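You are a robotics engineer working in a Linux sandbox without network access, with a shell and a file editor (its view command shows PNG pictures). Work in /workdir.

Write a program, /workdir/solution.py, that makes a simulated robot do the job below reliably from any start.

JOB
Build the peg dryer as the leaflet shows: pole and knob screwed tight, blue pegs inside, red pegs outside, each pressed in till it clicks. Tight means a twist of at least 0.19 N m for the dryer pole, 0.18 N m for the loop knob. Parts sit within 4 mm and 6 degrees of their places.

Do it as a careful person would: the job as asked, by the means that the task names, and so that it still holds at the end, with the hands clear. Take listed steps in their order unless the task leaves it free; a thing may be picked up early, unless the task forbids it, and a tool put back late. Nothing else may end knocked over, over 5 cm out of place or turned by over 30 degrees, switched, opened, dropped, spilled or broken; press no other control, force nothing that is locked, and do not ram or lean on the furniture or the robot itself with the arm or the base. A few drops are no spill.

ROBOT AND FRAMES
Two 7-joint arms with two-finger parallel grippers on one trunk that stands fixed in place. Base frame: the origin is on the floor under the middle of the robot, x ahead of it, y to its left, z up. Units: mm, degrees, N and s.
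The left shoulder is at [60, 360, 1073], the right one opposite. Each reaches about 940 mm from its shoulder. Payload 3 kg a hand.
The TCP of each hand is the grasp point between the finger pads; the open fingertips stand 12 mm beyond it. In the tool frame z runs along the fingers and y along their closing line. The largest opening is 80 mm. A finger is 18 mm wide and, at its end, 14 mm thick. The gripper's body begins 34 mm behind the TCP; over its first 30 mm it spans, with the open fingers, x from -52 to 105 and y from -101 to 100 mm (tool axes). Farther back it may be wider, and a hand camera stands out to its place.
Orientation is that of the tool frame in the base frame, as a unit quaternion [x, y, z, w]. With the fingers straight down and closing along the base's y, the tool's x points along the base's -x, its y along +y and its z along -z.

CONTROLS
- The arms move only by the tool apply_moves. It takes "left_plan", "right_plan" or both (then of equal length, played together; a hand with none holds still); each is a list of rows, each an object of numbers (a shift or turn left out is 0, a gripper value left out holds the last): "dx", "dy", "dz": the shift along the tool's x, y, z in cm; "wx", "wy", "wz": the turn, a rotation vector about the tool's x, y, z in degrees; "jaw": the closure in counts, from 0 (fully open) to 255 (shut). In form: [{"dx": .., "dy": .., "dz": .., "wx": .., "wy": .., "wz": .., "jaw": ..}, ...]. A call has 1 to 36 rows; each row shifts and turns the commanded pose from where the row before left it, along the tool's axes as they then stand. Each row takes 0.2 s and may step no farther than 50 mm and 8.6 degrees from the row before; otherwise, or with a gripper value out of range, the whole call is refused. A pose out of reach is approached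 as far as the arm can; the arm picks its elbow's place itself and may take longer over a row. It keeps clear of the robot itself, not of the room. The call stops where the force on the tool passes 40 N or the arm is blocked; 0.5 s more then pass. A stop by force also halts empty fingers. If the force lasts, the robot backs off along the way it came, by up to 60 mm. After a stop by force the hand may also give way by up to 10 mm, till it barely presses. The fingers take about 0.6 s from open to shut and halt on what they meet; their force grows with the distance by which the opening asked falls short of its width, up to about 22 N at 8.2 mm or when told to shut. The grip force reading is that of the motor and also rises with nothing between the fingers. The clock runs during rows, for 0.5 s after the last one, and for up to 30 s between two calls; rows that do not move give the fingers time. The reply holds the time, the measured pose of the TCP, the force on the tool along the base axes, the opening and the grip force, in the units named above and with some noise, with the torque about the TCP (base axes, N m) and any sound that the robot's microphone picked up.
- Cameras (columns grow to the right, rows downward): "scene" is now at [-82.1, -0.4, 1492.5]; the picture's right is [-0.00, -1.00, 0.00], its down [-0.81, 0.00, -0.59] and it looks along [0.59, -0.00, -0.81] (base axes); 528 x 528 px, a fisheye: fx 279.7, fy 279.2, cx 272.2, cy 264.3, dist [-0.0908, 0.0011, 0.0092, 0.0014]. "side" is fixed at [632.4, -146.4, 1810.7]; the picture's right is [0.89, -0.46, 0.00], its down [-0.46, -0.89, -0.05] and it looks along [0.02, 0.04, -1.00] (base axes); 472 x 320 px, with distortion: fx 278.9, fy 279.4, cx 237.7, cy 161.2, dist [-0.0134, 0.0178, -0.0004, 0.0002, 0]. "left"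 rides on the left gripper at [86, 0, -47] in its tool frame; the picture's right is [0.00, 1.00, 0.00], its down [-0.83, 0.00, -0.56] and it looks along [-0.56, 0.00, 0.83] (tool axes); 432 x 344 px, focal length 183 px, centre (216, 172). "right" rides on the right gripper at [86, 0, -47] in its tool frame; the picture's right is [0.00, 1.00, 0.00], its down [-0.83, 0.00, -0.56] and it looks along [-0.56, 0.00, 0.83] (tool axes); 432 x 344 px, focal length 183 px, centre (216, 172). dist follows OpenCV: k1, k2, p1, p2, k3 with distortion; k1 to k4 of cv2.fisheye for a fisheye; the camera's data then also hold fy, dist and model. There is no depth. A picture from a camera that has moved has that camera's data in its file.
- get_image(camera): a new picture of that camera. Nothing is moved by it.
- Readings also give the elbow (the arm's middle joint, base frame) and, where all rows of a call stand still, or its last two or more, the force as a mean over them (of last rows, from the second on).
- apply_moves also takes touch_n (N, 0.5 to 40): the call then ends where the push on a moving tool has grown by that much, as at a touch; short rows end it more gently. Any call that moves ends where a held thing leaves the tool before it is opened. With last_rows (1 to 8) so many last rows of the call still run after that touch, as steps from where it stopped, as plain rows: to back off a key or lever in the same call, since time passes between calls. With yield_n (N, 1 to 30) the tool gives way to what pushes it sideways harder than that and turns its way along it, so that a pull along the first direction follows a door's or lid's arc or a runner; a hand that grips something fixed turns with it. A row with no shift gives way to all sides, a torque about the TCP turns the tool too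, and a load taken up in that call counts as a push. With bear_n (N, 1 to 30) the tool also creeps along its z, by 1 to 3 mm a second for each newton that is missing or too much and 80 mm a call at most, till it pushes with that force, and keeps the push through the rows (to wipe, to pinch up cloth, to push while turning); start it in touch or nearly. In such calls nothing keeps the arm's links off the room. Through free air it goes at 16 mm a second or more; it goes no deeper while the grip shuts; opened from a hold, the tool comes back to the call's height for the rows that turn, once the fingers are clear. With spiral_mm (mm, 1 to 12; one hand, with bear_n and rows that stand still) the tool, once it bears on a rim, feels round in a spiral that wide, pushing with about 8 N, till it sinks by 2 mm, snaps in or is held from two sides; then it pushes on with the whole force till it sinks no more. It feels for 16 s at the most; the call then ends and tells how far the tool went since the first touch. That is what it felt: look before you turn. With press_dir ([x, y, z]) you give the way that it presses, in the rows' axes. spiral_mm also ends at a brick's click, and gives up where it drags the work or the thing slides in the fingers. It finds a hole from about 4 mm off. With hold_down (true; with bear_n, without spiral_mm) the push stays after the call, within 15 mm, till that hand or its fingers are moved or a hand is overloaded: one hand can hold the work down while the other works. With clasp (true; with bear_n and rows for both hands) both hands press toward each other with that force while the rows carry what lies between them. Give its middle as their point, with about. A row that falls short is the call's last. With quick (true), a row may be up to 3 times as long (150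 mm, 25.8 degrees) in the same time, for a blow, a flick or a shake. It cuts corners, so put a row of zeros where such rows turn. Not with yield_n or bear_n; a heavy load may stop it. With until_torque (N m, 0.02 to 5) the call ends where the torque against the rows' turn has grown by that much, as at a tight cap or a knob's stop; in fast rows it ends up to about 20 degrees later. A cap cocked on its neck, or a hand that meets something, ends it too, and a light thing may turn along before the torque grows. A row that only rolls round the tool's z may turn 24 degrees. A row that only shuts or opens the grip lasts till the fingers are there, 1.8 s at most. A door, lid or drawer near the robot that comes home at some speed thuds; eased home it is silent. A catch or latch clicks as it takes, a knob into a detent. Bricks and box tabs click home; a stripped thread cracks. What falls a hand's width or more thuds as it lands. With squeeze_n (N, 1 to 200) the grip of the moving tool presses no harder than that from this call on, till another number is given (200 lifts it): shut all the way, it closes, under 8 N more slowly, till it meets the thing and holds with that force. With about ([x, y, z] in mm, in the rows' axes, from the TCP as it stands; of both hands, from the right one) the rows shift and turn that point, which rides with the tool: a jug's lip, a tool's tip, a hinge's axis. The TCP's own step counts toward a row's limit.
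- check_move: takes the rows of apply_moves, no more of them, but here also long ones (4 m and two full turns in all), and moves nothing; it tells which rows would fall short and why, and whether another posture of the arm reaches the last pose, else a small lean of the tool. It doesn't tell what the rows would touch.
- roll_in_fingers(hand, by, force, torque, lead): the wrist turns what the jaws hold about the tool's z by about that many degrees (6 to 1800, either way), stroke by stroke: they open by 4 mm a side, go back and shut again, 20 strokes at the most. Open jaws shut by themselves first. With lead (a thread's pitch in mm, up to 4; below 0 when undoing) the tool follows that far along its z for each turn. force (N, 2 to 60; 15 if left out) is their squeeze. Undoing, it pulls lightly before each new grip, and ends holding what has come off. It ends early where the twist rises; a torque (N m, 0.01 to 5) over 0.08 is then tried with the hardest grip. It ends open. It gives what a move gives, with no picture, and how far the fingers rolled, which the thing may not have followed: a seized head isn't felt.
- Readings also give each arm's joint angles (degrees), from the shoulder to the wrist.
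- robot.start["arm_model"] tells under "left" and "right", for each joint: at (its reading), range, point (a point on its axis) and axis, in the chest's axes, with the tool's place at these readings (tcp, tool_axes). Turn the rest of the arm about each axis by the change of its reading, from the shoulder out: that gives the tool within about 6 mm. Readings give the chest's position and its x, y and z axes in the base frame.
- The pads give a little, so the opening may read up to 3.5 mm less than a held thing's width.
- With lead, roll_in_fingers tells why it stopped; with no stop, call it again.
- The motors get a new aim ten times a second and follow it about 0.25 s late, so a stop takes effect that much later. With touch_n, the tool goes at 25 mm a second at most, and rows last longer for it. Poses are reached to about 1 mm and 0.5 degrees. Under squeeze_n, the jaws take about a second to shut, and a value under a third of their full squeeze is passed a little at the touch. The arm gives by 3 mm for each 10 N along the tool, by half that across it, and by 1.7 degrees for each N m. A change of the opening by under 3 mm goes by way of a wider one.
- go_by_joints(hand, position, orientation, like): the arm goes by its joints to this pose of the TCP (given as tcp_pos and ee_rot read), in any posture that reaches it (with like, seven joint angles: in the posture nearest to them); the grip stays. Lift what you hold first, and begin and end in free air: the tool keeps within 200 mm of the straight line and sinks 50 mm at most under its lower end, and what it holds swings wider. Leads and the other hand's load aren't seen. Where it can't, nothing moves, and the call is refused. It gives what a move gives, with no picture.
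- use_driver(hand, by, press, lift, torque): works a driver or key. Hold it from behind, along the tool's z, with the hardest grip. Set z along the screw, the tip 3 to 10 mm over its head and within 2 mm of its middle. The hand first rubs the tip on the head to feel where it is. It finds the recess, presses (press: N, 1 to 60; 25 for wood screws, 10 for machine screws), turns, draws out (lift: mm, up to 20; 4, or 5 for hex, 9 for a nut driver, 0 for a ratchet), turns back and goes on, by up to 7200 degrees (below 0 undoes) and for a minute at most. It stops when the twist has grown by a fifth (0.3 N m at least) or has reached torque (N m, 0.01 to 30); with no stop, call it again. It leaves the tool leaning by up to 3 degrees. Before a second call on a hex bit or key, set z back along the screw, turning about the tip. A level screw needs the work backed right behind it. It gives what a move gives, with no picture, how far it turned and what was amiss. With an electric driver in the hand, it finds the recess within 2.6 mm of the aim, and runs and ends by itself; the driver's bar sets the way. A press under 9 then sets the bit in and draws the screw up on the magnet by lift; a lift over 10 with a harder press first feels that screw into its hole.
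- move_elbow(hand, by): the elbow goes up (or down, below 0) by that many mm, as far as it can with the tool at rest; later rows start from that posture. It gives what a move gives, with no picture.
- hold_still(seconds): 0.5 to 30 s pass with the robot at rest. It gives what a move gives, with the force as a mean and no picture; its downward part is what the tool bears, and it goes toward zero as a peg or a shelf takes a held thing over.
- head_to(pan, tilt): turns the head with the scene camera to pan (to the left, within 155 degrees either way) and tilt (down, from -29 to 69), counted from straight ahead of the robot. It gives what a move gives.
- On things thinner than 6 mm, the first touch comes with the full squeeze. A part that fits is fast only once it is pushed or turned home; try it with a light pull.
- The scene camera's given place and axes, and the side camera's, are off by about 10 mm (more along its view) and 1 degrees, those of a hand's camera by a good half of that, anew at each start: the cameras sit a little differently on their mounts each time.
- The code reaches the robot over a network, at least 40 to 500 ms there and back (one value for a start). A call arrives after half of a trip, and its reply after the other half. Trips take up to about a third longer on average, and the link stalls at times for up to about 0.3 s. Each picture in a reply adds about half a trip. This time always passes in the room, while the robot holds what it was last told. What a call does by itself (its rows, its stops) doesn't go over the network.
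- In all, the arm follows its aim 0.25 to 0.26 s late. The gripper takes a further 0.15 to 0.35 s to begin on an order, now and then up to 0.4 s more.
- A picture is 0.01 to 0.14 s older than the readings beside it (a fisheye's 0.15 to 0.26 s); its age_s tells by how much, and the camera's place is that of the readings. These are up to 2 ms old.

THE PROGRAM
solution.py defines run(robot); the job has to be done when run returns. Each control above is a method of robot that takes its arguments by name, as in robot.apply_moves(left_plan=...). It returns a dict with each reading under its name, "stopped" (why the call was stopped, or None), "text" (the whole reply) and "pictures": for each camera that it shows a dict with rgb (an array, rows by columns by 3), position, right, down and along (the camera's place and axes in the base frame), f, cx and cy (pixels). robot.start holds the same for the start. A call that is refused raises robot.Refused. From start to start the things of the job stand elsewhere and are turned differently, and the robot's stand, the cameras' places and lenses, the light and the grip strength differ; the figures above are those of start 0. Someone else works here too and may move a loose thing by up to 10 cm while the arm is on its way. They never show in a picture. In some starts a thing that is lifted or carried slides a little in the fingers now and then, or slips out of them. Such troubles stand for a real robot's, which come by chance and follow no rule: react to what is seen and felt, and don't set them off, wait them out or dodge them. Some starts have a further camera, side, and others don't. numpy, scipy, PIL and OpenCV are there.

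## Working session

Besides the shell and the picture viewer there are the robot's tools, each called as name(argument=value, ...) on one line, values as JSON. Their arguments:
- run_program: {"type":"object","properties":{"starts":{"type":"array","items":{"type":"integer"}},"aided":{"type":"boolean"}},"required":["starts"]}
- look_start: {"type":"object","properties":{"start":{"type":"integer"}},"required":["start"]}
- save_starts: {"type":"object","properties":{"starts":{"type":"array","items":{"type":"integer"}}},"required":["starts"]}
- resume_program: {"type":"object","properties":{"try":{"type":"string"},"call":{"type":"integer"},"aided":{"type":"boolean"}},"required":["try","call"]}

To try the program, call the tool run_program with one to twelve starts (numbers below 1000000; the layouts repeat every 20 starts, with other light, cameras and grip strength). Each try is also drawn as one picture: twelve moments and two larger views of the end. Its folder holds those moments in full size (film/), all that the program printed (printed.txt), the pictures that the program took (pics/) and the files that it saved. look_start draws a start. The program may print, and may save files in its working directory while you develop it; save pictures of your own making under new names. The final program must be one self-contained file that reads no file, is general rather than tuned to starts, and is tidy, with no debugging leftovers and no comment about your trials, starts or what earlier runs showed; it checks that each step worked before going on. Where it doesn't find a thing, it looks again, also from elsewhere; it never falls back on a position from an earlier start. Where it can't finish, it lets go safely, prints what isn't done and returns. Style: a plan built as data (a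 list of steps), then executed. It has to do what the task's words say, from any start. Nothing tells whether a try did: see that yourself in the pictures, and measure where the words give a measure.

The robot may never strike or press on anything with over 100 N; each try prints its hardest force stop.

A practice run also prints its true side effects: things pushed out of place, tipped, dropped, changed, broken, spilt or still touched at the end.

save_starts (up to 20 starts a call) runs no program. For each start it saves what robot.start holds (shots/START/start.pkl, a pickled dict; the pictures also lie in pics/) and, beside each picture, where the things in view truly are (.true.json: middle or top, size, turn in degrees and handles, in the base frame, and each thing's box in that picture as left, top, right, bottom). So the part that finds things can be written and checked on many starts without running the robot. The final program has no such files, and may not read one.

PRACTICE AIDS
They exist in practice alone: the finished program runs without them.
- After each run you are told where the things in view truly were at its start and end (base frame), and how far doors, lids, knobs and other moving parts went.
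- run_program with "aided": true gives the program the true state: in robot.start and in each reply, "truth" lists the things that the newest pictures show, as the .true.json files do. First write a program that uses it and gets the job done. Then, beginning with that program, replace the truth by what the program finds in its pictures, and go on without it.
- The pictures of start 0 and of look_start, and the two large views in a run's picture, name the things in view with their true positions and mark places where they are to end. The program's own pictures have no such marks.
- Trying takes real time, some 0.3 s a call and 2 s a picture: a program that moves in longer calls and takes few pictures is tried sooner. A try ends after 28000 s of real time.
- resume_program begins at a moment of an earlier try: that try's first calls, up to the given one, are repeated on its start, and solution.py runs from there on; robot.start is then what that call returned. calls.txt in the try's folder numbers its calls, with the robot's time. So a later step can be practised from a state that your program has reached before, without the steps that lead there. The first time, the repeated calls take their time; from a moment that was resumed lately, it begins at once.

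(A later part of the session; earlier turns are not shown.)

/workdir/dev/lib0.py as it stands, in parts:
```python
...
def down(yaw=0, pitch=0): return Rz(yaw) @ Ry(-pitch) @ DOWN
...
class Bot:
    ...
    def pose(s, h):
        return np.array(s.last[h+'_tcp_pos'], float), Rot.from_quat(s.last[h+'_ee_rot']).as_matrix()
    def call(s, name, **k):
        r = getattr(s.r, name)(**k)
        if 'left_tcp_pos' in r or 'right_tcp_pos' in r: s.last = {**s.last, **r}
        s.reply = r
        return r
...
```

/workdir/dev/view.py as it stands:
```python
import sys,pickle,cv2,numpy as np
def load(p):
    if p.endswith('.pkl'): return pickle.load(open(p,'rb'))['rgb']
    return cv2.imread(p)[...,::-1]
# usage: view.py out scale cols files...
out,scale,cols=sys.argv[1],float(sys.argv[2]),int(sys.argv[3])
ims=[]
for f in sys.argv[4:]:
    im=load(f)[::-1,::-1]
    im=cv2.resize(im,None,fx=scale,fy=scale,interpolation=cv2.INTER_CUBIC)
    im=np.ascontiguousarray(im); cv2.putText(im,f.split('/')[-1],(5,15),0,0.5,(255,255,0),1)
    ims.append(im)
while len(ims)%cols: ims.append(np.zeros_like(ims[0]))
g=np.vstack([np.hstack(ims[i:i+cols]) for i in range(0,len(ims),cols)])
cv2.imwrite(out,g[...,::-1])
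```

```bash
cd /workdir; cut -c1-220 runs/014_start6/printed.txt | head -110
```

```text
go [ 781.  279. 1010.] | t 318.8 left [780.4, 278.8, 1010.0] rv [ -0.1  -0.3 -90.3] F [-0.3, -0.9, -0.7] T [0.05, -0.02, 0.03] w 37.7 g 0.1 
go [821.2 279.  838. ] | t 320.9 left [822.3, 280.6, 838.4] rv [  0.3   0.3 -90. ] F [-0.4, 0.9, -0.5] T [0.0, 0.01, -0.01] w 37.7 g 0.0 
go [821.2 279.  793. ] | t 322.3 left [821.6, 279.0, 793.3] rv [ -0.   -0.4 -90. ] F [0.1, 0.5, 1.5] T [0.01, 0.01, 0.02] w 37.7 g 0.0 
go [821.2 279.  778. ] | t 323.4 left [824.6, 278.9, 792.8] rv [ -0.1   0.4 -89.9] F [-0.4, 0.0, 22.2] T [-0.06, 0.6, 0.03] w 38.3 g 1.0 
jaw 255 | t 325.2 left [825.7, 278.6, 793.2] rv [ -0.3   0.3 -89.8] F [-1.6, 0.3, 3.5] T [0.01, 0.03, 0.04] w 1.9 g 0.1 STOP
rel [0, 0, 60] | t 327.1 left [825.7, 277.7, 852.6] rv [ -0.3   0.3 -89.8] F [-0.4, -0.7, -0.5] T [0.01, -0.02, -0.03] w 2.0 g 0.0 
go [ 781.  279. 1020.] | t 329.0 left [779.5, 278.8, 1019.9] rv [  0.3  -0.1 -89.9] F [-0.5, -0.5, 0.3] T [0.02, 0.0, -0.02] w 2.0 g 0.0 
go [ 665.3  -84.3 1020. ] | t 331.4 left [666.0, -82.8, 1020.5] rv [  0.3   0.  -89.8] F [1.3, 1.0, -0.5] T [-0.02, 0.0, 0.03] w 2.0 g 0.0 
go [665.3 -84.3 975. ] | t 332.6 left [664.5, -85.1, 974.0] rv [ -0.1   0.3 -90.5] F [-0.1, -1.1, -0.2] T [-0.01, 0.05, 0.02] w 2.0 g 0.0 
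go [665.3 -84.3 965. ] | t 333.7 left [665.1, -84.3, 965.9] rv [ -0.5  -0.3 -90. ] F [0.1, -0.1, -0.9] T [-0.03, 0.02, -0.02] w 2.0 g 0.0 
     TRUTH square hub [665.0, -31.0, 923.0] yaw -91.0 tilt 4 [910.0, 936.0] {}
     TRUTH dryer arm [591.0, -30.0, 924.0] yaw 178.0 tilt 7 [903.0, 946.0] {}
     TRUTH dryer arm [794.0, 259.0, 766.0] yaw -92.0 tilt 0 [752.0, 781.0] {}
     TRUTH dryer arm [817.0, 260.0, 766.0] yaw -93.0 tilt 0 [752.0, 781.0] {}
     TRUTH dryer arm [873.0, 260.0, 766.0] yaw -90.0 tilt 0 [752.0, 781.0] {}
rel [0, 0, np.float64(-27.899999999999977)] | t 336.1 left [665.4, -84.8, 937.5] rv [ -0.5  -0.3 -90. ] F [0.0, -0.3, -0.6] T [0.02, -0.02, -0.02] w 2.0 g 0.1 
     TRUTH square hub [665.0, -31.0, 923.0] yaw -91.0 tilt 4 [910.0, 936.0] {}
     TRUTH dryer arm [591.0, -30.0, 924.0] yaw 178.0 tilt 7 [903.0, 946.0] {}
     TRUTH dryer arm [794.0, 259.0, 766.0] yaw -92.0 tilt 0 [752.0, 781.0] {}
     TRUTH dryer arm [817.0, 260.0, 766.0] yaw -93.0 tilt 0 [752.0, 781.0] {}
     TRUTH dryer arm [873.0, 260.0, 766.0] yaw -90.0 tilt 0 [752.0, 781.0] {}
spin | t 338.3 left [648.0, -82.0, 937.4] rv [  -0.3   -0.3 -108. ] F [-1.3, -0.5, 0.4] T [-0.01, 0.02, 0.03] w 2.0 g 0.0 
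     TRUTH square hub [665.0, -31.0, 923.0] yaw -91.0 tilt 4 [910.0, 936.0] {}
     TRUTH dryer arm [591.0, -30.0, 924.0] yaw 178.0 tilt 7 [903.0, 946.0] {}
     TRUTH dryer arm [794.0, 259.0, 766.0] yaw -92.0 tilt 0 [752.0, 781.0] {}
     TRUTH dryer arm [817.0, 260.0, 766.0] yaw -93.0 tilt 0 [752.0, 781.0] {}
     TRUTH dryer arm [873.0, 260.0, 766.0] yaw -90.0 tilt 0 [752.0, 781.0] {}
jaw 134 | t 339.8 left [648.1, -81.9, 937.9] rv [-1.000e-01 -4.000e-01 -1.078e+02] F [-0.5, -0.1, -0.7] T [0.03, 0.01, -0.01] w 37.7 g 0.1 
rel [0, 0, 70] | t 341.0 left [648.3, -82.6, 1007.8] rv [  -0.3   -0.5 -108. ] F [0.0, -0.2, -0.4] T [0.05, 0.03, 0.01] w 37.7 g 0.1 
     TRUTH square hub [665.0, -31.0, 923.0] yaw -91.0 tilt 4 [910.0, 936.0] {}
     TRUTH dryer arm [591.0, -30.0, 924.0] yaw 178.0 tilt 7 [903.0, 946.0] {}
     TRUTH dryer arm [794.0, 259.0, 766.0] yaw -92.0 tilt 0 [752.0, 781.0] {}
     TRUTH dryer arm [817.0, 260.0, 766.0] yaw -93.0 tilt 0 [752.0, 781.0] {}
     TRUTH dryer arm [873.0, 260.0, 766.0] yaw -90.0 tilt 0 [752.0, 781.0] {}
go [ 760.  279. 1010.] | t 343.9 left [757.7, 279.7, 1011.9] rv [ -0.1   0.4 -90.1] F [-0.5, -0.1, -0.6] T [0.04, -0.05, -0.01] w 43.8 g 0.0 
go [857.7 279.  836. ] | t 345.6 left [859.8, 279.9, 835.0] rv [ 11.9 -11.9 -89.3] F [0.3, -0.6, -0.6] T [0.03, -0.02, 0.0] w 43.8 g 0.1 
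go [869.3 279.  792.5] | t 346.6 left [869.9, 278.3, 796.0] rv [ 12.  -12.1 -89.1] F [-0.3, -0.5, 2.0] T [0.03, 0.03, 0.0] w 43.8 g 0.1 
go [873.2 279.  778. ] | t 347.5 left [873.1, 278.5, 778.1] rv [ 11.5 -11.5 -89.7] F [0.8, -0.1, 4.2] T [0.03, 0.22, 0.03] w 43.7 g 0.0 
jaw 255 | t 349.4 left [872.5, 279.2, 775.0] rv [ 11.6 -11.5 -89.9] F [0.3, 0.0, 1.6] T [-0.01, -0.02, -0.01] w 22.7 g 24.5 
     TRUTH dryer arm [591.0, -30.0, 924.0] yaw 179.0 tilt 7 [903.0, 946.0] {}
     TRUTH dryer arm [793.0, 259.0, 766.0] yaw -92.0 tilt 0 [752.0, 781.0] {}
     TRUTH dryer arm [816.0, 260.0, 766.0] yaw -93.0 tilt 0 [752.0, 781.0] {}
     TRUTH dryer arm [873.0, 261.0, 767.0] yaw -90.0 tilt 0 [752.0, 781.0] {}
rel [0, 0, 5] | t 350.6 left [872.4, 279.0, 779.8] rv [ 11.6 -11.5 -89.9] F [-0.3, -0.6, -0.4] T [-0.01, -0.02, 0.0] w 22.7 g 24.3 
rel [-73, 0, 0] | t 352.1 left [799.0, 279.7, 780.1] rv [ 11.5 -11.5 -89.9] F [0.7, 0.8, -0.1] T [-0.02, 0.04, 0.01] w 22.7 g 23.7 
     TRUTH dryer arm [591.0, -30.0, 924.0] yaw 179.0 tilt 7 [903.0, 946.0] {}
     TRUTH dryer arm [738.0, 257.0, 766.0] yaw -81.0 tilt 0 [752.0, 781.0] {}
     TRUTH dryer arm [760.0, 261.0, 766.0] yaw -81.0 tilt 0 [752.0, 781.0] {}
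     TRUTH dryer arm [799.0, 261.0, 771.0] yaw -90.0 tilt 0 [756.0, 786.0] {}
rel [0, 0, np.float64(-5.100000000000023)] | t 353.6 left [799.3, 279.8, 778.9] rv [ 11.6 -11.5 -89.9] F [-0.4, -0.4, -0.6] T [-0.04, -0.01, -0.01] w 22.7 g 24.6 STOP
     >> stopped in row 2 (left hand): the force on the tool changed by as much as was asked; the commanded pose now lies on the row's line, as far along as the tool got
jaw 115 | t 354.8 left [799.3, 279.8, 778.9] rv [ 11.6 -11.5 -89.9] F [0.5, 0.2, 0.4] T [-0.01, 0.0, -0.02] w 43.7 g 0.0 
rel [-12.94095226  -0.          48.29629131] | t 355.9 left [785.8, 279.4, 827.5] rv [ 11.6 -11.5 -89.9] F [0.8, -0.4, -0.8] T [-0.01, -0.02, 0.05] w 43.7 g 0.1 
     TRUTH dryer arm [591.0, -30.0, 924.0] yaw 179.0 tilt 7 [903.0, 946.0] {}
     TRUTH dryer arm [721.0, 256.0, 766.0] yaw -78.0 tilt 0 [752.0, 781.0] {}
     TRUTH dryer arm [743.0, 260.0, 766.0] yaw -77.0 tilt 0 [752.0, 781.0] {}
     TRUTH dryer arm [800.0, 261.0, 766.0] yaw -90.0 tilt 0 [752.0, 781.0] {}
{'name': 'dryer arm', 'centre': [721.0, 256.0, 766.0], 'size': [122.0, 22.0, 29.0], 'yaw': -78.0, 'tilt': 0, 'foot_top_z': [752.0, 781.0]}
go [721.2 279.  838. ] | t 357.1 left [720.8, 278.3, 837.8] rv [  0.4  -0.1 -89.8] F [0.3, 0.3, 0.5] T [-0.02, 0.0, 0.01] w 37.6 g 0.0 
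go [721.2 279.  793. ] | t 358.3 left [720.9, 279.0, 793.2] rv [ -0.1   0.1 -89.8] F [0.6, 0.2, 0.1] T [0.0, -0.02, 0.02] w 38.0 g 0.1 
go [721.2 279.  778. ] | t 359.3 left [725.8, 278.9, 792.3] rv [  1.   -1.  -89.8] F [-2.4, 0.9, 25.6] T [-0.01, -0.54, 0.02] w 37.5 g 0.1 
jaw 255 | t 360.9 left [725.9, 278.6, 792.5] rv [  1.   -1.  -90.1] F [-2.4, -0.5, 25.3] T [-0.03, -0.33, 0.01] w 21.7 g 23.7 
rel [0, 0, 60] | t 362.2 left [721.5, 280.6, 806.5] rv [ -0.1   0.1 -90. ] F [0.3, 1.2, 1.1] T [-0.09, 0.01, -0.03] w 0.2 g 18.6 STOP
     >> stopped in row 2 (left hand): the held thing left the tool; the commanded pose is now the measured one
go [ 681.  279. 1020.] | t 364.0 left [680.3, 276.7, 1018.5] rv [ -0.1   0.1 -90.2] F [0.3, -0.5, -0.2] T [0.01, 0.05, -0.02] w 0.2 g 18.9 
go [ 682.3   23.  1020. ] | t 369.1 left [682.4, 23.9, 1021.7] rv [-0.1 -0.5 72.2] F [0.6, -0.2, 0.3] T [0.0, -0.02, -0.08] w 0.2 g 18.8 
go [682.3  23.  975. ] | t 370.3 left [681.9, 22.6, 975.0] rv [ 0.2  0.  71.9] F [0.2, 0.6, -0.4] T [0.01, 0.0, 0.01] w 0.2 g 18.7 
go [682.3  23.  965. ] | t 371.4 left [681.6, 23.3, 964.9] rv [-0.1  0.4 71.9] F [-0.1, -0.6, 0.2] T [0.01, -0.02, -0.03] w 0.2 g 18.5 
     TRUTH square hub [665.0, -31.0, 923.0] yaw -91.0 tilt 4 [910.0, 936.0] {}
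     TRUTH dryer arm [591.0, -30.0, 924.0] yaw 179.0 tilt 7 [903.0, 946.0] {}
     TRUTH dryer arm [731.0, 259.0, 766.0] yaw -93.0 tilt 0 [752.0, 781.0] {}
     TRUTH dryer arm [760.0, 258.0, 766.0] yaw -94.0 tilt 0 [752.0, 781.0] {}
     TRUTH dryer arm [800.0, 261.0, 766.0] yaw -90.0 tilt 0 [752.0, 781.0] {}
rel [0, 0, np.float64(-26.899999999999977)] | t 373.8 left [682.5, 22.8, 937.7] rv [-0.1  0.4 71.9] F [0.0, -0.5, 0.2] T [0.0, -0.02, -0.01] w 0.2 g 18.5 
     TRUTH square hub [665.0, -31.0, 923.0] yaw -91.0 tilt 4 [910.0, 936.0] {}
     TRUTH dryer arm [591.0, -30.0, 924.0] yaw 179.0 tilt 7 [903.0, 946.0] {}
     TRUTH dryer arm [731.0, 259.0, 766.0] yaw -93.0 tilt 0 [752.0, 781.0] {}
     TRUTH dryer arm [760.0, 258.0, 766.0] yaw -94.0 tilt 0 [752.0, 781.0] {}
     TRUTH dryer arm [800.0, 261.0, 766.0] yaw -90.0 tilt 0 [752.0, 781.0] {}
jaw 134 | t 375.4 left [682.5, 22.8, 937.8] rv [-0.1  0.4 71.9] F [0.2, 0.6, -0.2] T [0.03, 0.04, -0.03] w 38.0 g 0.2 
rel [0, 0, 70] | t 376.7 left [682.5, 22.3, 1007.4] rv [-0.1  0.4 71.9] F [0.7, 0.3, -1.0] T [0.0, 0.0, -0.01] w 38.0 g 0.0 
     TRUTH square hub [665.0, -31.0, 923.0] yaw -91.0 tilt 4 [910.0, 936.0] {}
     TRUTH dryer arm [591.0, -30.0, 924.0] yaw 179.0 tilt 7 [903.0, 946.0] {}
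     TRUTH dryer arm [731.0, 259.0, 766.0] yaw -93.0 tilt 0 [752.0, 781.0] {}
     TRUTH dryer arm [760.0, 258.0, 766.0] yaw -94.0 tilt 0 [752.0, 781.0] {}
     TRUTH dryer arm [800.0, 261.0, 766.0] yaw -90.0 tilt 0 [752.0, 781.0] {}
go [ 630  241 1010] | t 381.3 left [630.3, 243.1, 1010.7] rv [  0.   -0.4 -63. ] F [-1.2, -0.2, 0.1] T [-0.02, 0.0, -0.01] w 79.8 g 0.1 
go [630.2 241.  822.5] | t 383.0 left [629.7, 240.0, 823.1] rv [ -0.1   0.  -62.9] F [0.1, -0.5, 0.6] T [0.02, -0.03, -0.03] w 79.8 g 0.0 
go [630.2 241.  777.5] | t 384.2 left [630.0, 242.7, 777.2] rv [ -0.1   0.  -62.9] F [-0.9, -0.4, 0.9] T [0.04, -0.04, 0.03] w 79.8 g 0.0 
go [630.2 241.  762.5] | t 385.2 left [630.1, 240.5, 762.9] rv [  0.5   0.4 -63.3] F [0.1, 0.8, 0.7] T [0.0, -0.02, 0.01] w 79.8 g 0.0 
jaw 255 | t 387.0 left [629.7, 240.3, 762.3] rv [  0.4   0.4 -62.9] F [-0.3, -0.3, 0.1] T [0.03, -0.01, 0.0] w 52.9 g 23.8 
go [ 630  241 1010] | t 389.1 left [628.9, 241.2, 1011.8] rv [ -0.4   0.  -63.2] F [0.4, -0.3, 0.1] T [0.02, 0.01, -0.02] w 52.9 g 23.8 
go [ 673.3  -45.3 1020. ] | t 391.1 left [673.8, -46.1, 1018.1] rv [  0.4  -0.1 -62.9] F [-0.3, 0.7, 0.6] T [-0.03, 0.03, -0.01] w 52.9 g 24.2 
go [ 665.3  -29.3 1000. ] | t 392.3 left [665.2, -28.7, 1000.1] rv [  0.    0.1 -62.9] F [0.6, 0.7, -0.2] T [0.01, 0.01, 0.02] w 52.9 g 23.6 
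go [665.3 -29.3 988. ] | t 393.3 left [665.3, -28.8, 987.7] rv [ -0.1   0.2 -62.9] F [0.1, 0.4, -0.1] T [-0.04, -0.02, -0.06] w 52.9 g 24.1 
rel [0, 0, np.float64(-32.700000000000045)] | t 395.8 left [666.3, -29.1, 963.9] rv [ -0.1   0.2 -62.9] F [-0.3, -0.2, -0.1] T [-0.05, 0.01, -0.01] w 52.9 g 23.7 STOP
     >> stopped in row 8 (left hand): the force on the tool changed by as much as was asked; the commanded pose now lies on the row's line, as far along as the tool got
spiral | t 404.3 left [664.2, -30.8, 958.5] rv [  0.1   0.2 -63.3] F [2.0, 1.3, -0.9] T [0.01, -0.03, 0.01] w 52.9 g 24.2 STOP
     >> the left tool went since the first touch: [-1.5, -1.5, -4.2]
     >> stopped in row 4 (left hand): it sank and bears again, or is held from two sides; the commanded pose is now the measured one
rel [0, 0, np.float64(-3.5)] | t 405.4 left [664.3, -30.9, 958.3] rv [  0.1   0.2 -63.5] F [-0.3, -0.2, 0.9] T [-0.02, 0.0, 0.01] w 52.9 g 24.1 STOP
     >> stopped in row 1 (left hand): the force on the tool changed by as much as was asked; the commanded pose now lies on the row's line, as far along as the tool got
     TRUTH square hub [665.0, -31.0, 923.0] yaw -91.0 tilt 2 [911.0, 935.0] {}
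     TRUTH lock disc [664.0, -31.0, 950.0] yaw -90.0 tilt 1 [944.0, 955.0] {}
     TRUTH dryer arm [591.0, -30.0, 929.0] yaw 179.0 tilt 2 [912.0, 945.0] {}
     TRUTH dryer arm [731.0, 259.0, 766.0] yaw -93.0 tilt 0 [752.0, 781.0] {}
     TRUTH dryer arm [760.0, 258.0, 766.0] yaw -94.0 tilt 0 [752.0, 781.0] {}
     TRUTH dryer arm [800.0, 261.0, 766.0] yaw -90.0 tilt 0 [752.0, 781.0] {}
jaw 0 | t 407.1 left [663.2, -31.9, 958.3] rv [  0.1   0.2 -63.5] F [-0.6, 0.1, -0.2] T [0.01, -0.01, 0.04] w 79.9 g 0.1 
rel [0, 0, 50] | t 408.1 left [663.2, -31.9, 1007.7] rv [  0.1   0.1 -63.5] F [0.5, 0.4, -0.8] T [0.03, -0.02, 0.01] w 79.9 g 0.0 
```

View /workdir/runs/014_start6/film.png

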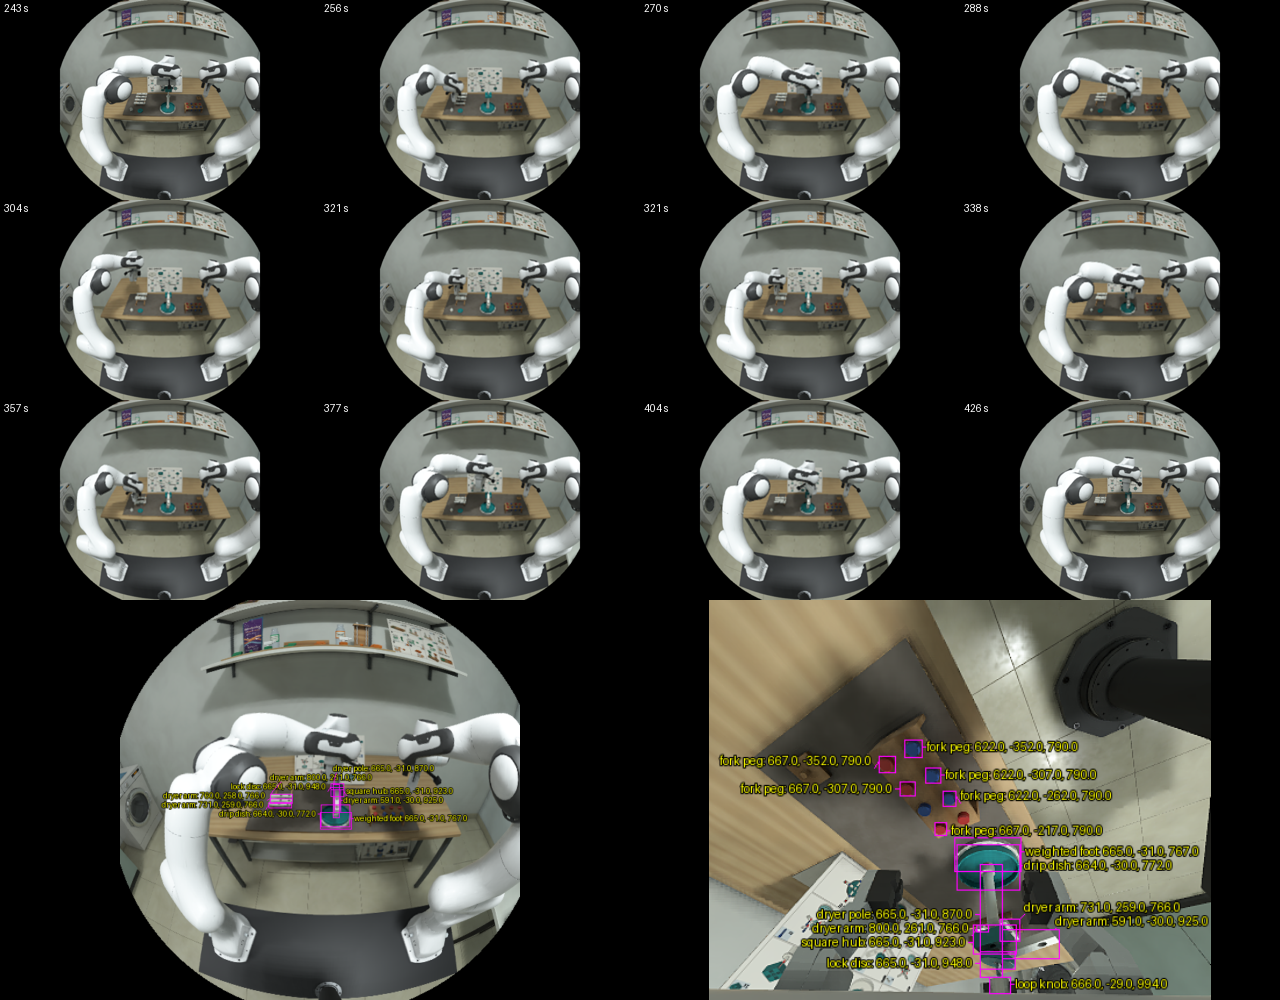

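```bash
cd /workdir; ls runs/014_start6/film runs/014_start6/pics | head -40; python3 dev/view.py pics/a.png 1.1 4 runs/014_start6/{arm0A,arm0B,leanA,leanB,leanC,leanD,discA,discC,discD,discE,discG,knobA,knobC,knobD,knobE,knobG}.pkl; sed -n '255,290p' runs/014_start6/calls.txt; sed -n '255,284p' runs/013_start6/calls.txt
```

```text
runs/014_start6/film:
00_243s.png
01_256s.png
02_270s.png
03_288s.png
04_304s.png
05_321s.png
06_321s.png
07_338s.png
08_357s.png
09_377s.png
10_404s.png
11_426s.png

runs/014_start6/pics:
326_left.json
326_left.png
330_left.json
330_left.png
332_left.json
332_left.png
334_left.json
334_left.png
336_left.json
336_left.png
338_left.json
338_left.png
341_left.json
341_left.png
343_left.json
343_left.png
345_left.json
345_left.png
346_side.json
346_side.png
348_side.json
348_side.png
349_left.json
349_left.png
352_side.json
255 292.4 s apply_moves
256 292.5 s get_image
257 292.7 s get_image
258 295.8 s apply_moves
259 297.4 s apply_moves
260 297.5 s get_image
261 298.7 s apply_moves
262 298.8 s get_image
263 299.7 s apply_moves
264 299.9 s get_image
265 301.2 s apply_moves
266 301.4 s get_image
267 302.4 s apply_moves
268 302.6 s get_image
269 304.3 s apply_moves
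270 307.6 s apply_moves
271 307.8 s get_image
272 308.9 s apply_moves
273 309.2 s get_image
274 310.1 s apply_moves
275 310.2 s get_image
276 310.4 s get_image
277 312.5 s apply_moves
278 312.6 s get_image
279 312.8 s get_image
280 314.1 s apply_moves
281 314.2 s get_image
282 315.3 s apply_moves
283 315.5 s get_image
284 315.7 s get_image
285 318.8 s apply_moves
286 320.9 s apply_moves
287 321.1 s get_image
288 322.3 s apply_moves
289 322.5 s get_image
290 323.4 s apply_moves
255 293.7 s apply_moves
256 293.8 s get_image
257 294.0 s get_image
258 297.1 s apply_moves
259 298.7 s apply_moves
260 298.8 s get_image
261 299.8 s apply_moves
262 300.0 s get_image
263 300.9 s apply_moves
264 301.0 s get_image
265 302.3 s apply_moves
266 302.4 s get_image
267 303.5 s apply_moves
268 303.6 s get_image
269 305.4 s apply_moves
270 308.6 s apply_moves
271 308.8 s get_image
272 309.9 s apply_moves
273 310.2 s get_image
274 311.3 s apply_moves
275 311.4 s get_image
276 311.6 s get_image
277 313.9 s apply_moves
278 314.0 s get_image
279 314.2 s get_image
280 315.3 s apply_moves
281 315.4 s get_image
282 316.5 s apply_moves
283 316.6 s get_image
284 316.8 s get_image
```

View /workdir/pics/a.png

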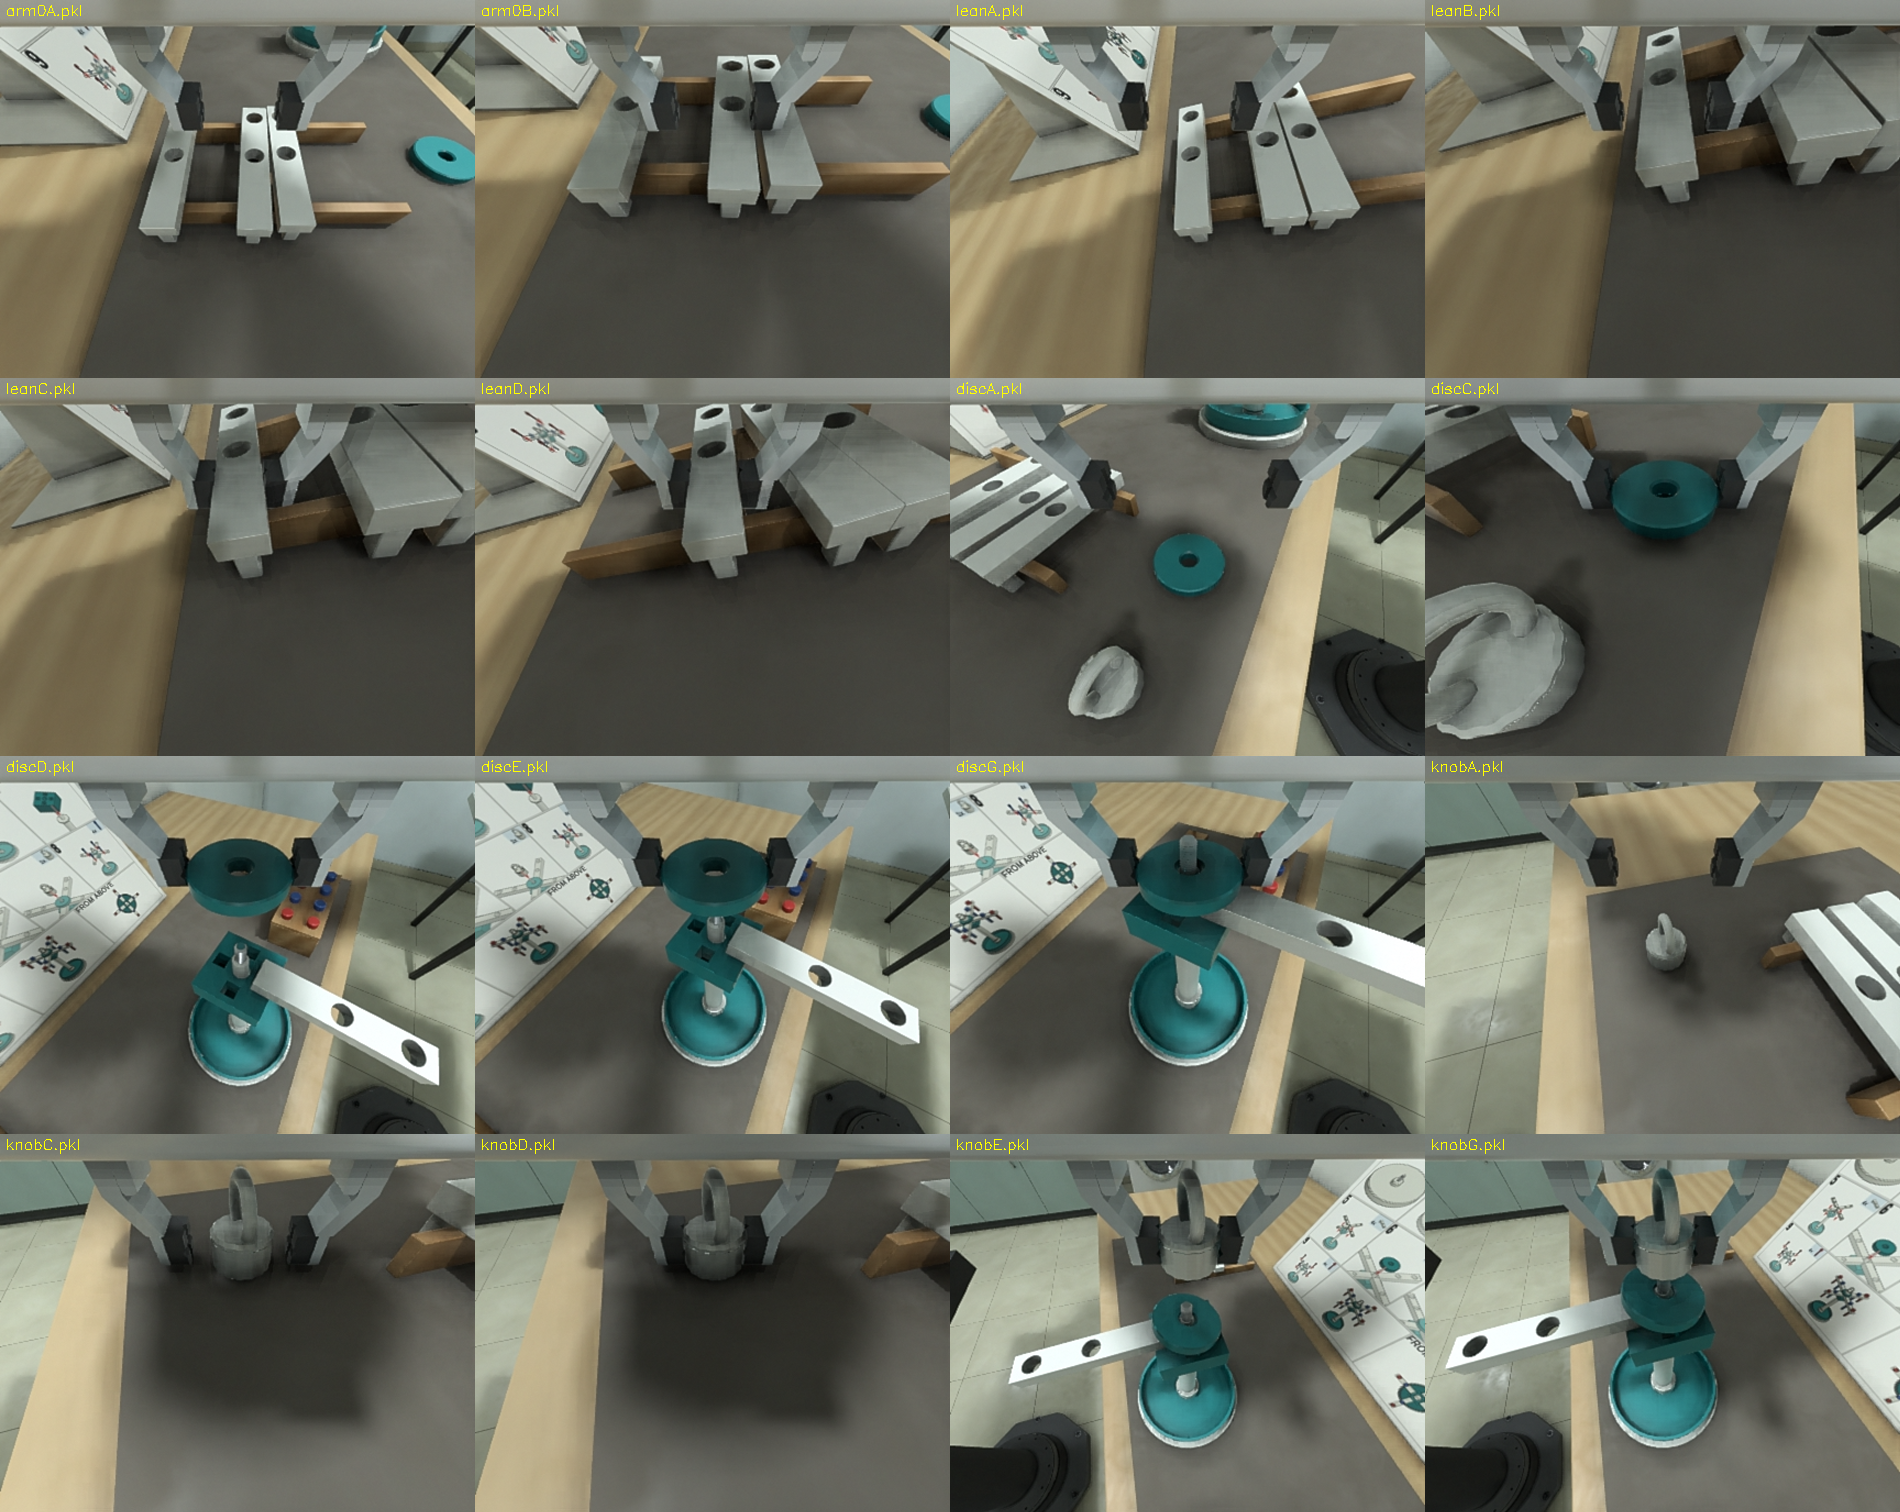

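```bash
cd /workdir; cat > dev/e12.py <<'E'
def run(robot):
    b = Bot(robot); rng=np.random.default_rng(1)
    for h,yaw in (('left',-18),('right',60)):
        cp,cR=b.pose(h)
        def mv(p,R,tag,n=1,still=0,**k):
            nonlocal cp,cR
            rows=b.rows(cp,cR,np.array(p,float),R,45.,nmin=n,h=h)+[dict(dx=0.)]*still
            b.call('apply_moves',**{h+'_plan':rows},**k); cp,cR=np.array(p,float),R
            rep(tag)
        def rep(tag):
            q,Q=b.pose(h); print(h,'%-22s'%tag,b.last['time'],np.round(q-cp,1),np.round(Rot.from_matrix(Q@cR.T).as_rotvec(degrees=True),2))
        R=down(yaw)
        for rep_i in range(3):
            c=np.array([665,-30,1000.])+rng.normal(size=3)*[30,30,0]
            mv(c+[-40,60 if h=='left' else -60,20],R,'far'); mv(c,R,'over')
            b.call('hold_still',seconds=1.5); rep('hold')
            mv(c-[0,0,30],R,'30 in 1')
            b.call('hold_still',seconds=1.5); rep('hold')
            mv(c-[0,0,36],R,'6 in 1'); mv(c-[0,0,42],R,'6 in 3',3); mv(c-[0,0,45],R,'3 in 2',2); mv(c-[0,0,48],R,'3 in 2',2)
            mv(c-[0.7,0.7,51],R,'3 in 2, side .7',2); mv(c-[0.7,0.7,54],R,'3 in 2',2); mv(c-[0,0.7,57],R,'3 in 2, x .7',2); mv(c-[0,0,60],R,'3 in 2, y .7',2)
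            mv(c-[0,0,70],R,'10 in 3 touch',3,touch_n=4); mv(c-[0,0,80],R,'10 in 3 touch',3,touch_n=4)
        mv([550,350 if h=='left' else -350,1050],down(0),'home')
E
cat dev/lib0.py dev/e12.py > solution.py
```

```text
(no output)
```

run_program(starts=[6,4], aided=true)

```text
start 6: the program ran to its end; ended at 118 s after 92 calls; force stops 0; side effects: none; picture: runs/015_start6/film.png
truly, at the start (base frame, mm): weighted foot middle [760.0, -20.0, 767.0], turned -90.0 degrees; drip dish middle [820.0, -245.0, 758.0], turned -90.0 degrees; square hub middle [630.0, 145.0, 760.0], turned -90.0 degrees; lock disc middle [630.0, 240.0, 753.0], turned -90.0 degrees; dryer arm middle [717.0, 260.0, 766.0], turned -90.0 degrees; dryer arm middle [769.0, 260.0, 766.0], turned -90.0 degrees; dryer arm middle [821.0, 260.0, 766.0], turned -90.0 degrees; dryer arm middle [873.0, 260.0, 766.0], turned -90.0 degrees; dryer pole middle [830.0, -395.0, 855.0], turned -90.0 degrees; loop knob middle [630.0, 330.0, 770.0], turned -90.0 degrees; fork peg middle [622.0, -352.0, 790.0], turned -90.0 degrees; fork peg middle [667.0, -352.0, 790.0], turned -90.0 degrees; fork peg middle [622.0, -262.0, 790.0], turned -90.0 degrees; fork peg middle [667.0, -217.0, 790.0], turned -90.0 degrees; fork peg middle [622.0, -307.0, 790.0], turned -90.0 degrees; fork peg middle [667.0, -307.0, 790.0], turned -90.0 degrees
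truly, at the end (base frame, mm): weighted foot middle [760.0, -20.0, 767.0], turned -90.0 degrees; drip dish middle [820.0, -245.0, 758.0], turned -90.0 degrees; square hub middle [630.0, 145.0, 760.0], turned -90.0 degrees; lock disc middle [630.0, 240.0, 753.0], turned -90.0 degrees; dryer arm middle [717.0, 260.0, 766.0], turned -90.0 degrees; dryer arm middle [769.0, 260.0, 766.0], turned -90.0 degrees; dryer arm middle [821.0, 260.0, 766.0], turned -90.0 degrees; dryer arm middle [873.0, 260.0, 766.0], turned -90.0 degrees; dryer pole middle [830.0, -395.0, 855.0], turned -90.0 degrees; loop knob middle [630.0, 330.0, 770.0], turned -90.0 degrees; fork peg middle [622.0, -352.0, 790.0], turned -90.0 degrees; fork peg middle [667.0, -352.0, 790.0], turned -90.0 degrees; fork peg middle [622.0, -262.0, 790.0], turned -90.0 degrees; fork peg middle [667.0, -217.0, 790.0], turned -90.0 degrees; fork peg middle [622.0, -307.0, 790.0], turned -90.0 degrees; fork peg middle [667.0, -307.0, 790.0], turned -90.0 degrees
.1 -0.1] [0. 0. 0.]
right 3 in 2                 71.4 [ 0.2  0.2 -1.2] [0. 0. 0.]
right 3 in 2                 72.5 [ 0.3  0.4 -0.4] [0. 0. 0.]
right 3 in 2, side .7        73.5 [ 0.3 -0.3 -0.5] [0. 0. 0.]
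right 3 in 2                 74.5 [ 0.4  0.  -0.3] [0. 0. 0.]
right 3 in 2, x .7           75.5 [ 0.6 -0.2 -0.8] [0. 0. 0.]
right 3 in 2, y .7           76.6 [-0.3 -0.3  0.1] [0. 0. 0.]
right 10 in 3 touch          77.8 [-0.2  0.1  0.1] [0. 0. 0.]
right 10 in 3 touch          79.0 [-0.4  0.4 -0.6] [0. 0. 0.]
right far                    80.5 [-0.4  0.8 -0.6] [ 0.11 -0.2   0.  ]
right over                   81.5 [-0.6 -0.4 -0.1] [-0.21  0.14  0.  ]
right hold                   83.6 [-0.4 -0.5 -0.2] [0. 0. 0.]
right 30 in 1                84.5 [-0.5 -0.8  1. ] [-0.1  -0.06  0.  ]
right hold                   86.6 [-0.4 -1.1  0.6] [0. 0. 0.]
right 6 in 1                 87.4 [-0.3 -1.   0.5] [0. 0. 0.]
right 6 in 3                 88.7 [-0.  -0.4 -0.3] [0. 0. 0.]
right 3 in 2                 89.7 [0.6 0.7 0.2] [0. 0. 0.]
right 3 in 2                 90.7 [-0.   0.4 -0.6] [0. 0. 0.]
right 3 in 2, side .7        91.7 [ 0.6 -0.5 -0.4] [0. 0. 0.]
right 3 in 2                 92.8 [ 0.1  0.3 -0.2] [-0.1  -0.06  0.  ]
right 3 in 2, x .7           93.8 [-0.1  0.7  0.1] [0. 0. 0.]
right 3 in 2, y .7           94.8 [-0.  -0.  -0.6] [0. 0. 0.]
right 10 in 3 touch          96.0 [ 0.1 -0.   0.1] [0. 0. 0.]
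right 10 in 3 touch          97.3 [ 0.2 -0.1 -0.2] [0. 0. 0.]
right far                    98.5 [-0.1 -0.1 -0.4] [ 0.06 -0.1   0.  ]
right over                   99.5 [-0.1  0.3 -0.1] [-0.06  0.1   0.  ]
right hold                   101.7 [-0.3  0.9 -0.8] [0. 0. 0.]
right 30 in 1                102.5 [0.2 0.3 0. ] [-0.1  -0.06  0.  ]
right hold                   104.7 [ 0.3  0.2 -0.5] [0. 0. 0.]
right 6 in 1                 105.5 [ 0.6  0.3 -0.1] [0. 0. 0.]
right 6 in 3                 106.7 [0.3 0.2 0. ] [0. 0. 0.]
right 3 in 2                 107.8 [ 0.5  0.2 -0.2] [0. 0. 0.]
right 3 in 2                 108.8 [0.6 0.5 0.1] [0. 0. 0.]
right 3 in 2, side .7        109.8 [-0.2  0.1 -0.5] [0. 0. 0.]
right 3 in 2                 110.8 [0. 0. 0.] [0. 0. 0.]
right 3 in 2, x .7           111.9 [0.2 0.  0.4] [0. 0. 0.]
right 3 in 2, y .7           112.9 [0.3 0.4 0.5] [0. 0. 0.]
right 10 in 3 touch          114.2 [ 0.5  0.3 -0.3] [0. 0. 0.]
right 10 in 3 touch          115.5 [-0.4  0.5  0.3] [0. 0. 0.]
right home                   118.1 [-0.2  0.3 -0.7] [ 0.   -0.11 -0.34]

start 4: the program ran to its end; ended at 115 s after 92 calls; force stops 0; side effects: none; picture: runs/015_start4/film.png
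truly, at the start (base frame, mm): weighted foot middle [760.0, -20.0, 767.0], turned -90.0 degrees; drip dish middle [820.0, -245.0, 758.0], turned -90.0 degrees; square hub middle [630.0, 145.0, 760.0], turned -90.0 degrees; lock disc middle [630.0, 240.0, 753.0], turned -90.0 degrees; dryer arm middle [717.0, 260.0, 766.0], turned -90.0 degrees; dryer arm middle [769.0, 260.0, 766.0], turned -90.0 degrees; dryer arm middle [821.0, 260.0, 766.0], turned -90.0 degrees; dryer arm middle [873.0, 260.0, 766.0], turned -90.0 degrees; dryer pole middle [830.0, -395.0, 855.0], turned -90.0 degrees; loop knob middle [630.0, 330.0, 770.0], turned -90.0 degrees; fork peg middle [622.0, -352.0, 790.0], turned -90.0 degrees; fork peg middle [667.0, -352.0, 790.0], turned -90.0 degrees; fork peg middle [622.0, -262.0, 790.0], turned -90.0 degrees; fork peg middle [667.0, -217.0, 790.0], turned -90.0 degrees; fork peg middle [622.0, -307.0, 790.0], turned -90.0 degrees; fork peg middle [667.0, -307.0, 790.0], turned -90.0 degrees
truly, at the end (base frame, mm): weighted foot middle [760.0, -20.0, 767.0], turned -90.0 degrees; drip dish middle [820.0, -245.0, 758.0], turned -90.0 degrees; square hub middle [630.0, 145.0, 760.0], turned -90.0 degrees; lock disc middle [630.0, 240.0, 753.0], turned -90.0 degrees; dryer arm middle [717.0, 260.0, 766.0], turned -90.0 degrees; dryer arm middle [769.0, 260.0, 766.0], turned -90.0 degrees; dryer arm middle [821.0, 260.0, 766.0], turned -90.0 degrees; dryer arm middle [873.0, 260.0, 766.0], turned -90.0 degrees; dryer pole middle [830.0, -395.0, 855.0], turned -90.0 degrees; loop knob middle [630.0, 330.0, 770.0], turned -90.0 degrees; fork peg middle [622.0, -352.0, 790.0], turned -90.0 degrees; fork peg middle [667.0, -352.0, 790.0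], turned -90.0 degrees; fork peg middle [622.0, -262.0, 790.0], turned -90.0 degrees; fork peg middle [667.0, -217.0, 790.0], turned -90.0 degrees; fork peg middle [622.0, -307.0, 790.0], turned -90.0 degrees; fork peg middle [667.0, -307.0, 790.0], turned -90.0 degrees
0.04 -0.16 -0.25]
right 3 in 2, x .7           72.2 [-0.1 -0.4  0.5] [-0.1  -0.06 -0.25]
right 3 in 2, y .7           73.3 [-0.1 -0.3  0.8] [-0.1  -0.06 -0.16]
right 10 in 3 touch          74.5 [0.2 0.2 0.9] [-0.04 -0.16 -0.16]
right 10 in 3 touch          75.7 [-0.   0.1  0.4] [-0.1  -0.06 -0.16]
right far                    77.1 [0.3 0.3 0.7] [ 0.02 -0.26 -0.16]
right over                   78.2 [-1.3 -0.   1.2] [-0.26 -0.02 -0.16]
right hold                   80.3 [-1.2 -0.   0.7] [-0.1  -0.06 -0.25]
right 30 in 1                81.2 [-0.4 -0.   0.8] [-0.1  -0.06 -0.25]
right hold                   83.4 [-0.4 -0.1  0.9] [-0.1  -0.06 -0.25]
right 6 in 1                 84.2 [-0.4 -0.2  1.6] [-0.1  -0.06 -0.25]
right 6 in 3                 85.4 [-0.6 -0.1  0.5] [-0.1  -0.06 -0.25]
right 3 in 2                 86.4 [-0.4  0.3  1.3] [-0.1  -0.06 -0.25]
right 3 in 2                 87.5 [-0.3  0.2  0.5] [-0.1  -0.06 -0.25]
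right 3 in 2, side .7        88.5 [-0.  -0.5  1. ] [-0.1  -0.06 -0.25]
right 3 in 2                 89.5 [ 0.2 -0.3  1.5] [-0.1  -0.06 -0.25]
right 3 in 2, x .7           90.5 [-0.  -0.3  1.7] [-0.1  -0.06 -0.25]
right 3 in 2, y .7           91.6 [0.1 0.2 1. ] [-0.1  -0.06 -0.25]
right 10 in 3 touch          92.8 [-0.  -0.   1.4] [-0.1  -0.06 -0.25]
right 10 in 3 touch          94.0 [ 0.3 -0.   1.8] [-0.1  -0.06 -0.25]
right far                    95.2 [ 0.4 -0.1  2. ] [ 0.06 -0.1  -0.25]
right over                   96.3 [-0.2  0.6  1.6] [-0.26 -0.02 -0.25]
right hold                   98.4 [-0.3  0.8  1.6] [-0.1  -0.06 -0.25]
right 30 in 1                99.3 [-0.5  0.   2. ] [-0.1  -0.06 -0.25]
right hold                   101.5 [-0.5  0.   2.2] [-0.1  -0.06 -0.25]
right 6 in 1                 102.3 [-0.4  0.2  2. ] [-0.1  -0.06 -0.25]
right 6 in 3                 103.5 [-0.3  0.3  1.6] [-0.1  -0.06 -0.25]
right 3 in 2                 104.5 [0.  0.2 1.5] [-0.1  -0.06 -0.25]
right 3 in 2                 105.6 [0.1 0.4 1.2] [-0.1  -0.06 -0.25]
right 3 in 2, side .7        106.6 [ 0.3 -0.4  1.6] [-0.1  -0.06 -0.25]
right 3 in 2                 107.6 [ 0.2 -0.5  1.2] [-0.1  -0.06 -0.25]
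right 3 in 2, x .7           108.7 [-0.3 -0.1  1.8] [-0.1  -0.06 -0.25]
right 3 in 2, y .7           109.7 [-0.4  0.   1.1] [-0.1  -0.06 -0.25]
right 10 in 3 touch          110.9 [-0.1  0.   1.3] [-0.1  -0.06 -0.25]
right 10 in 3 touch          112.1 [-0.1  0.   1.1] [-0.1  -0.06 -0.25]
right home                   114.5 [-0.7  0.2  1.9] [ 0.23  0.   -0.11]
```

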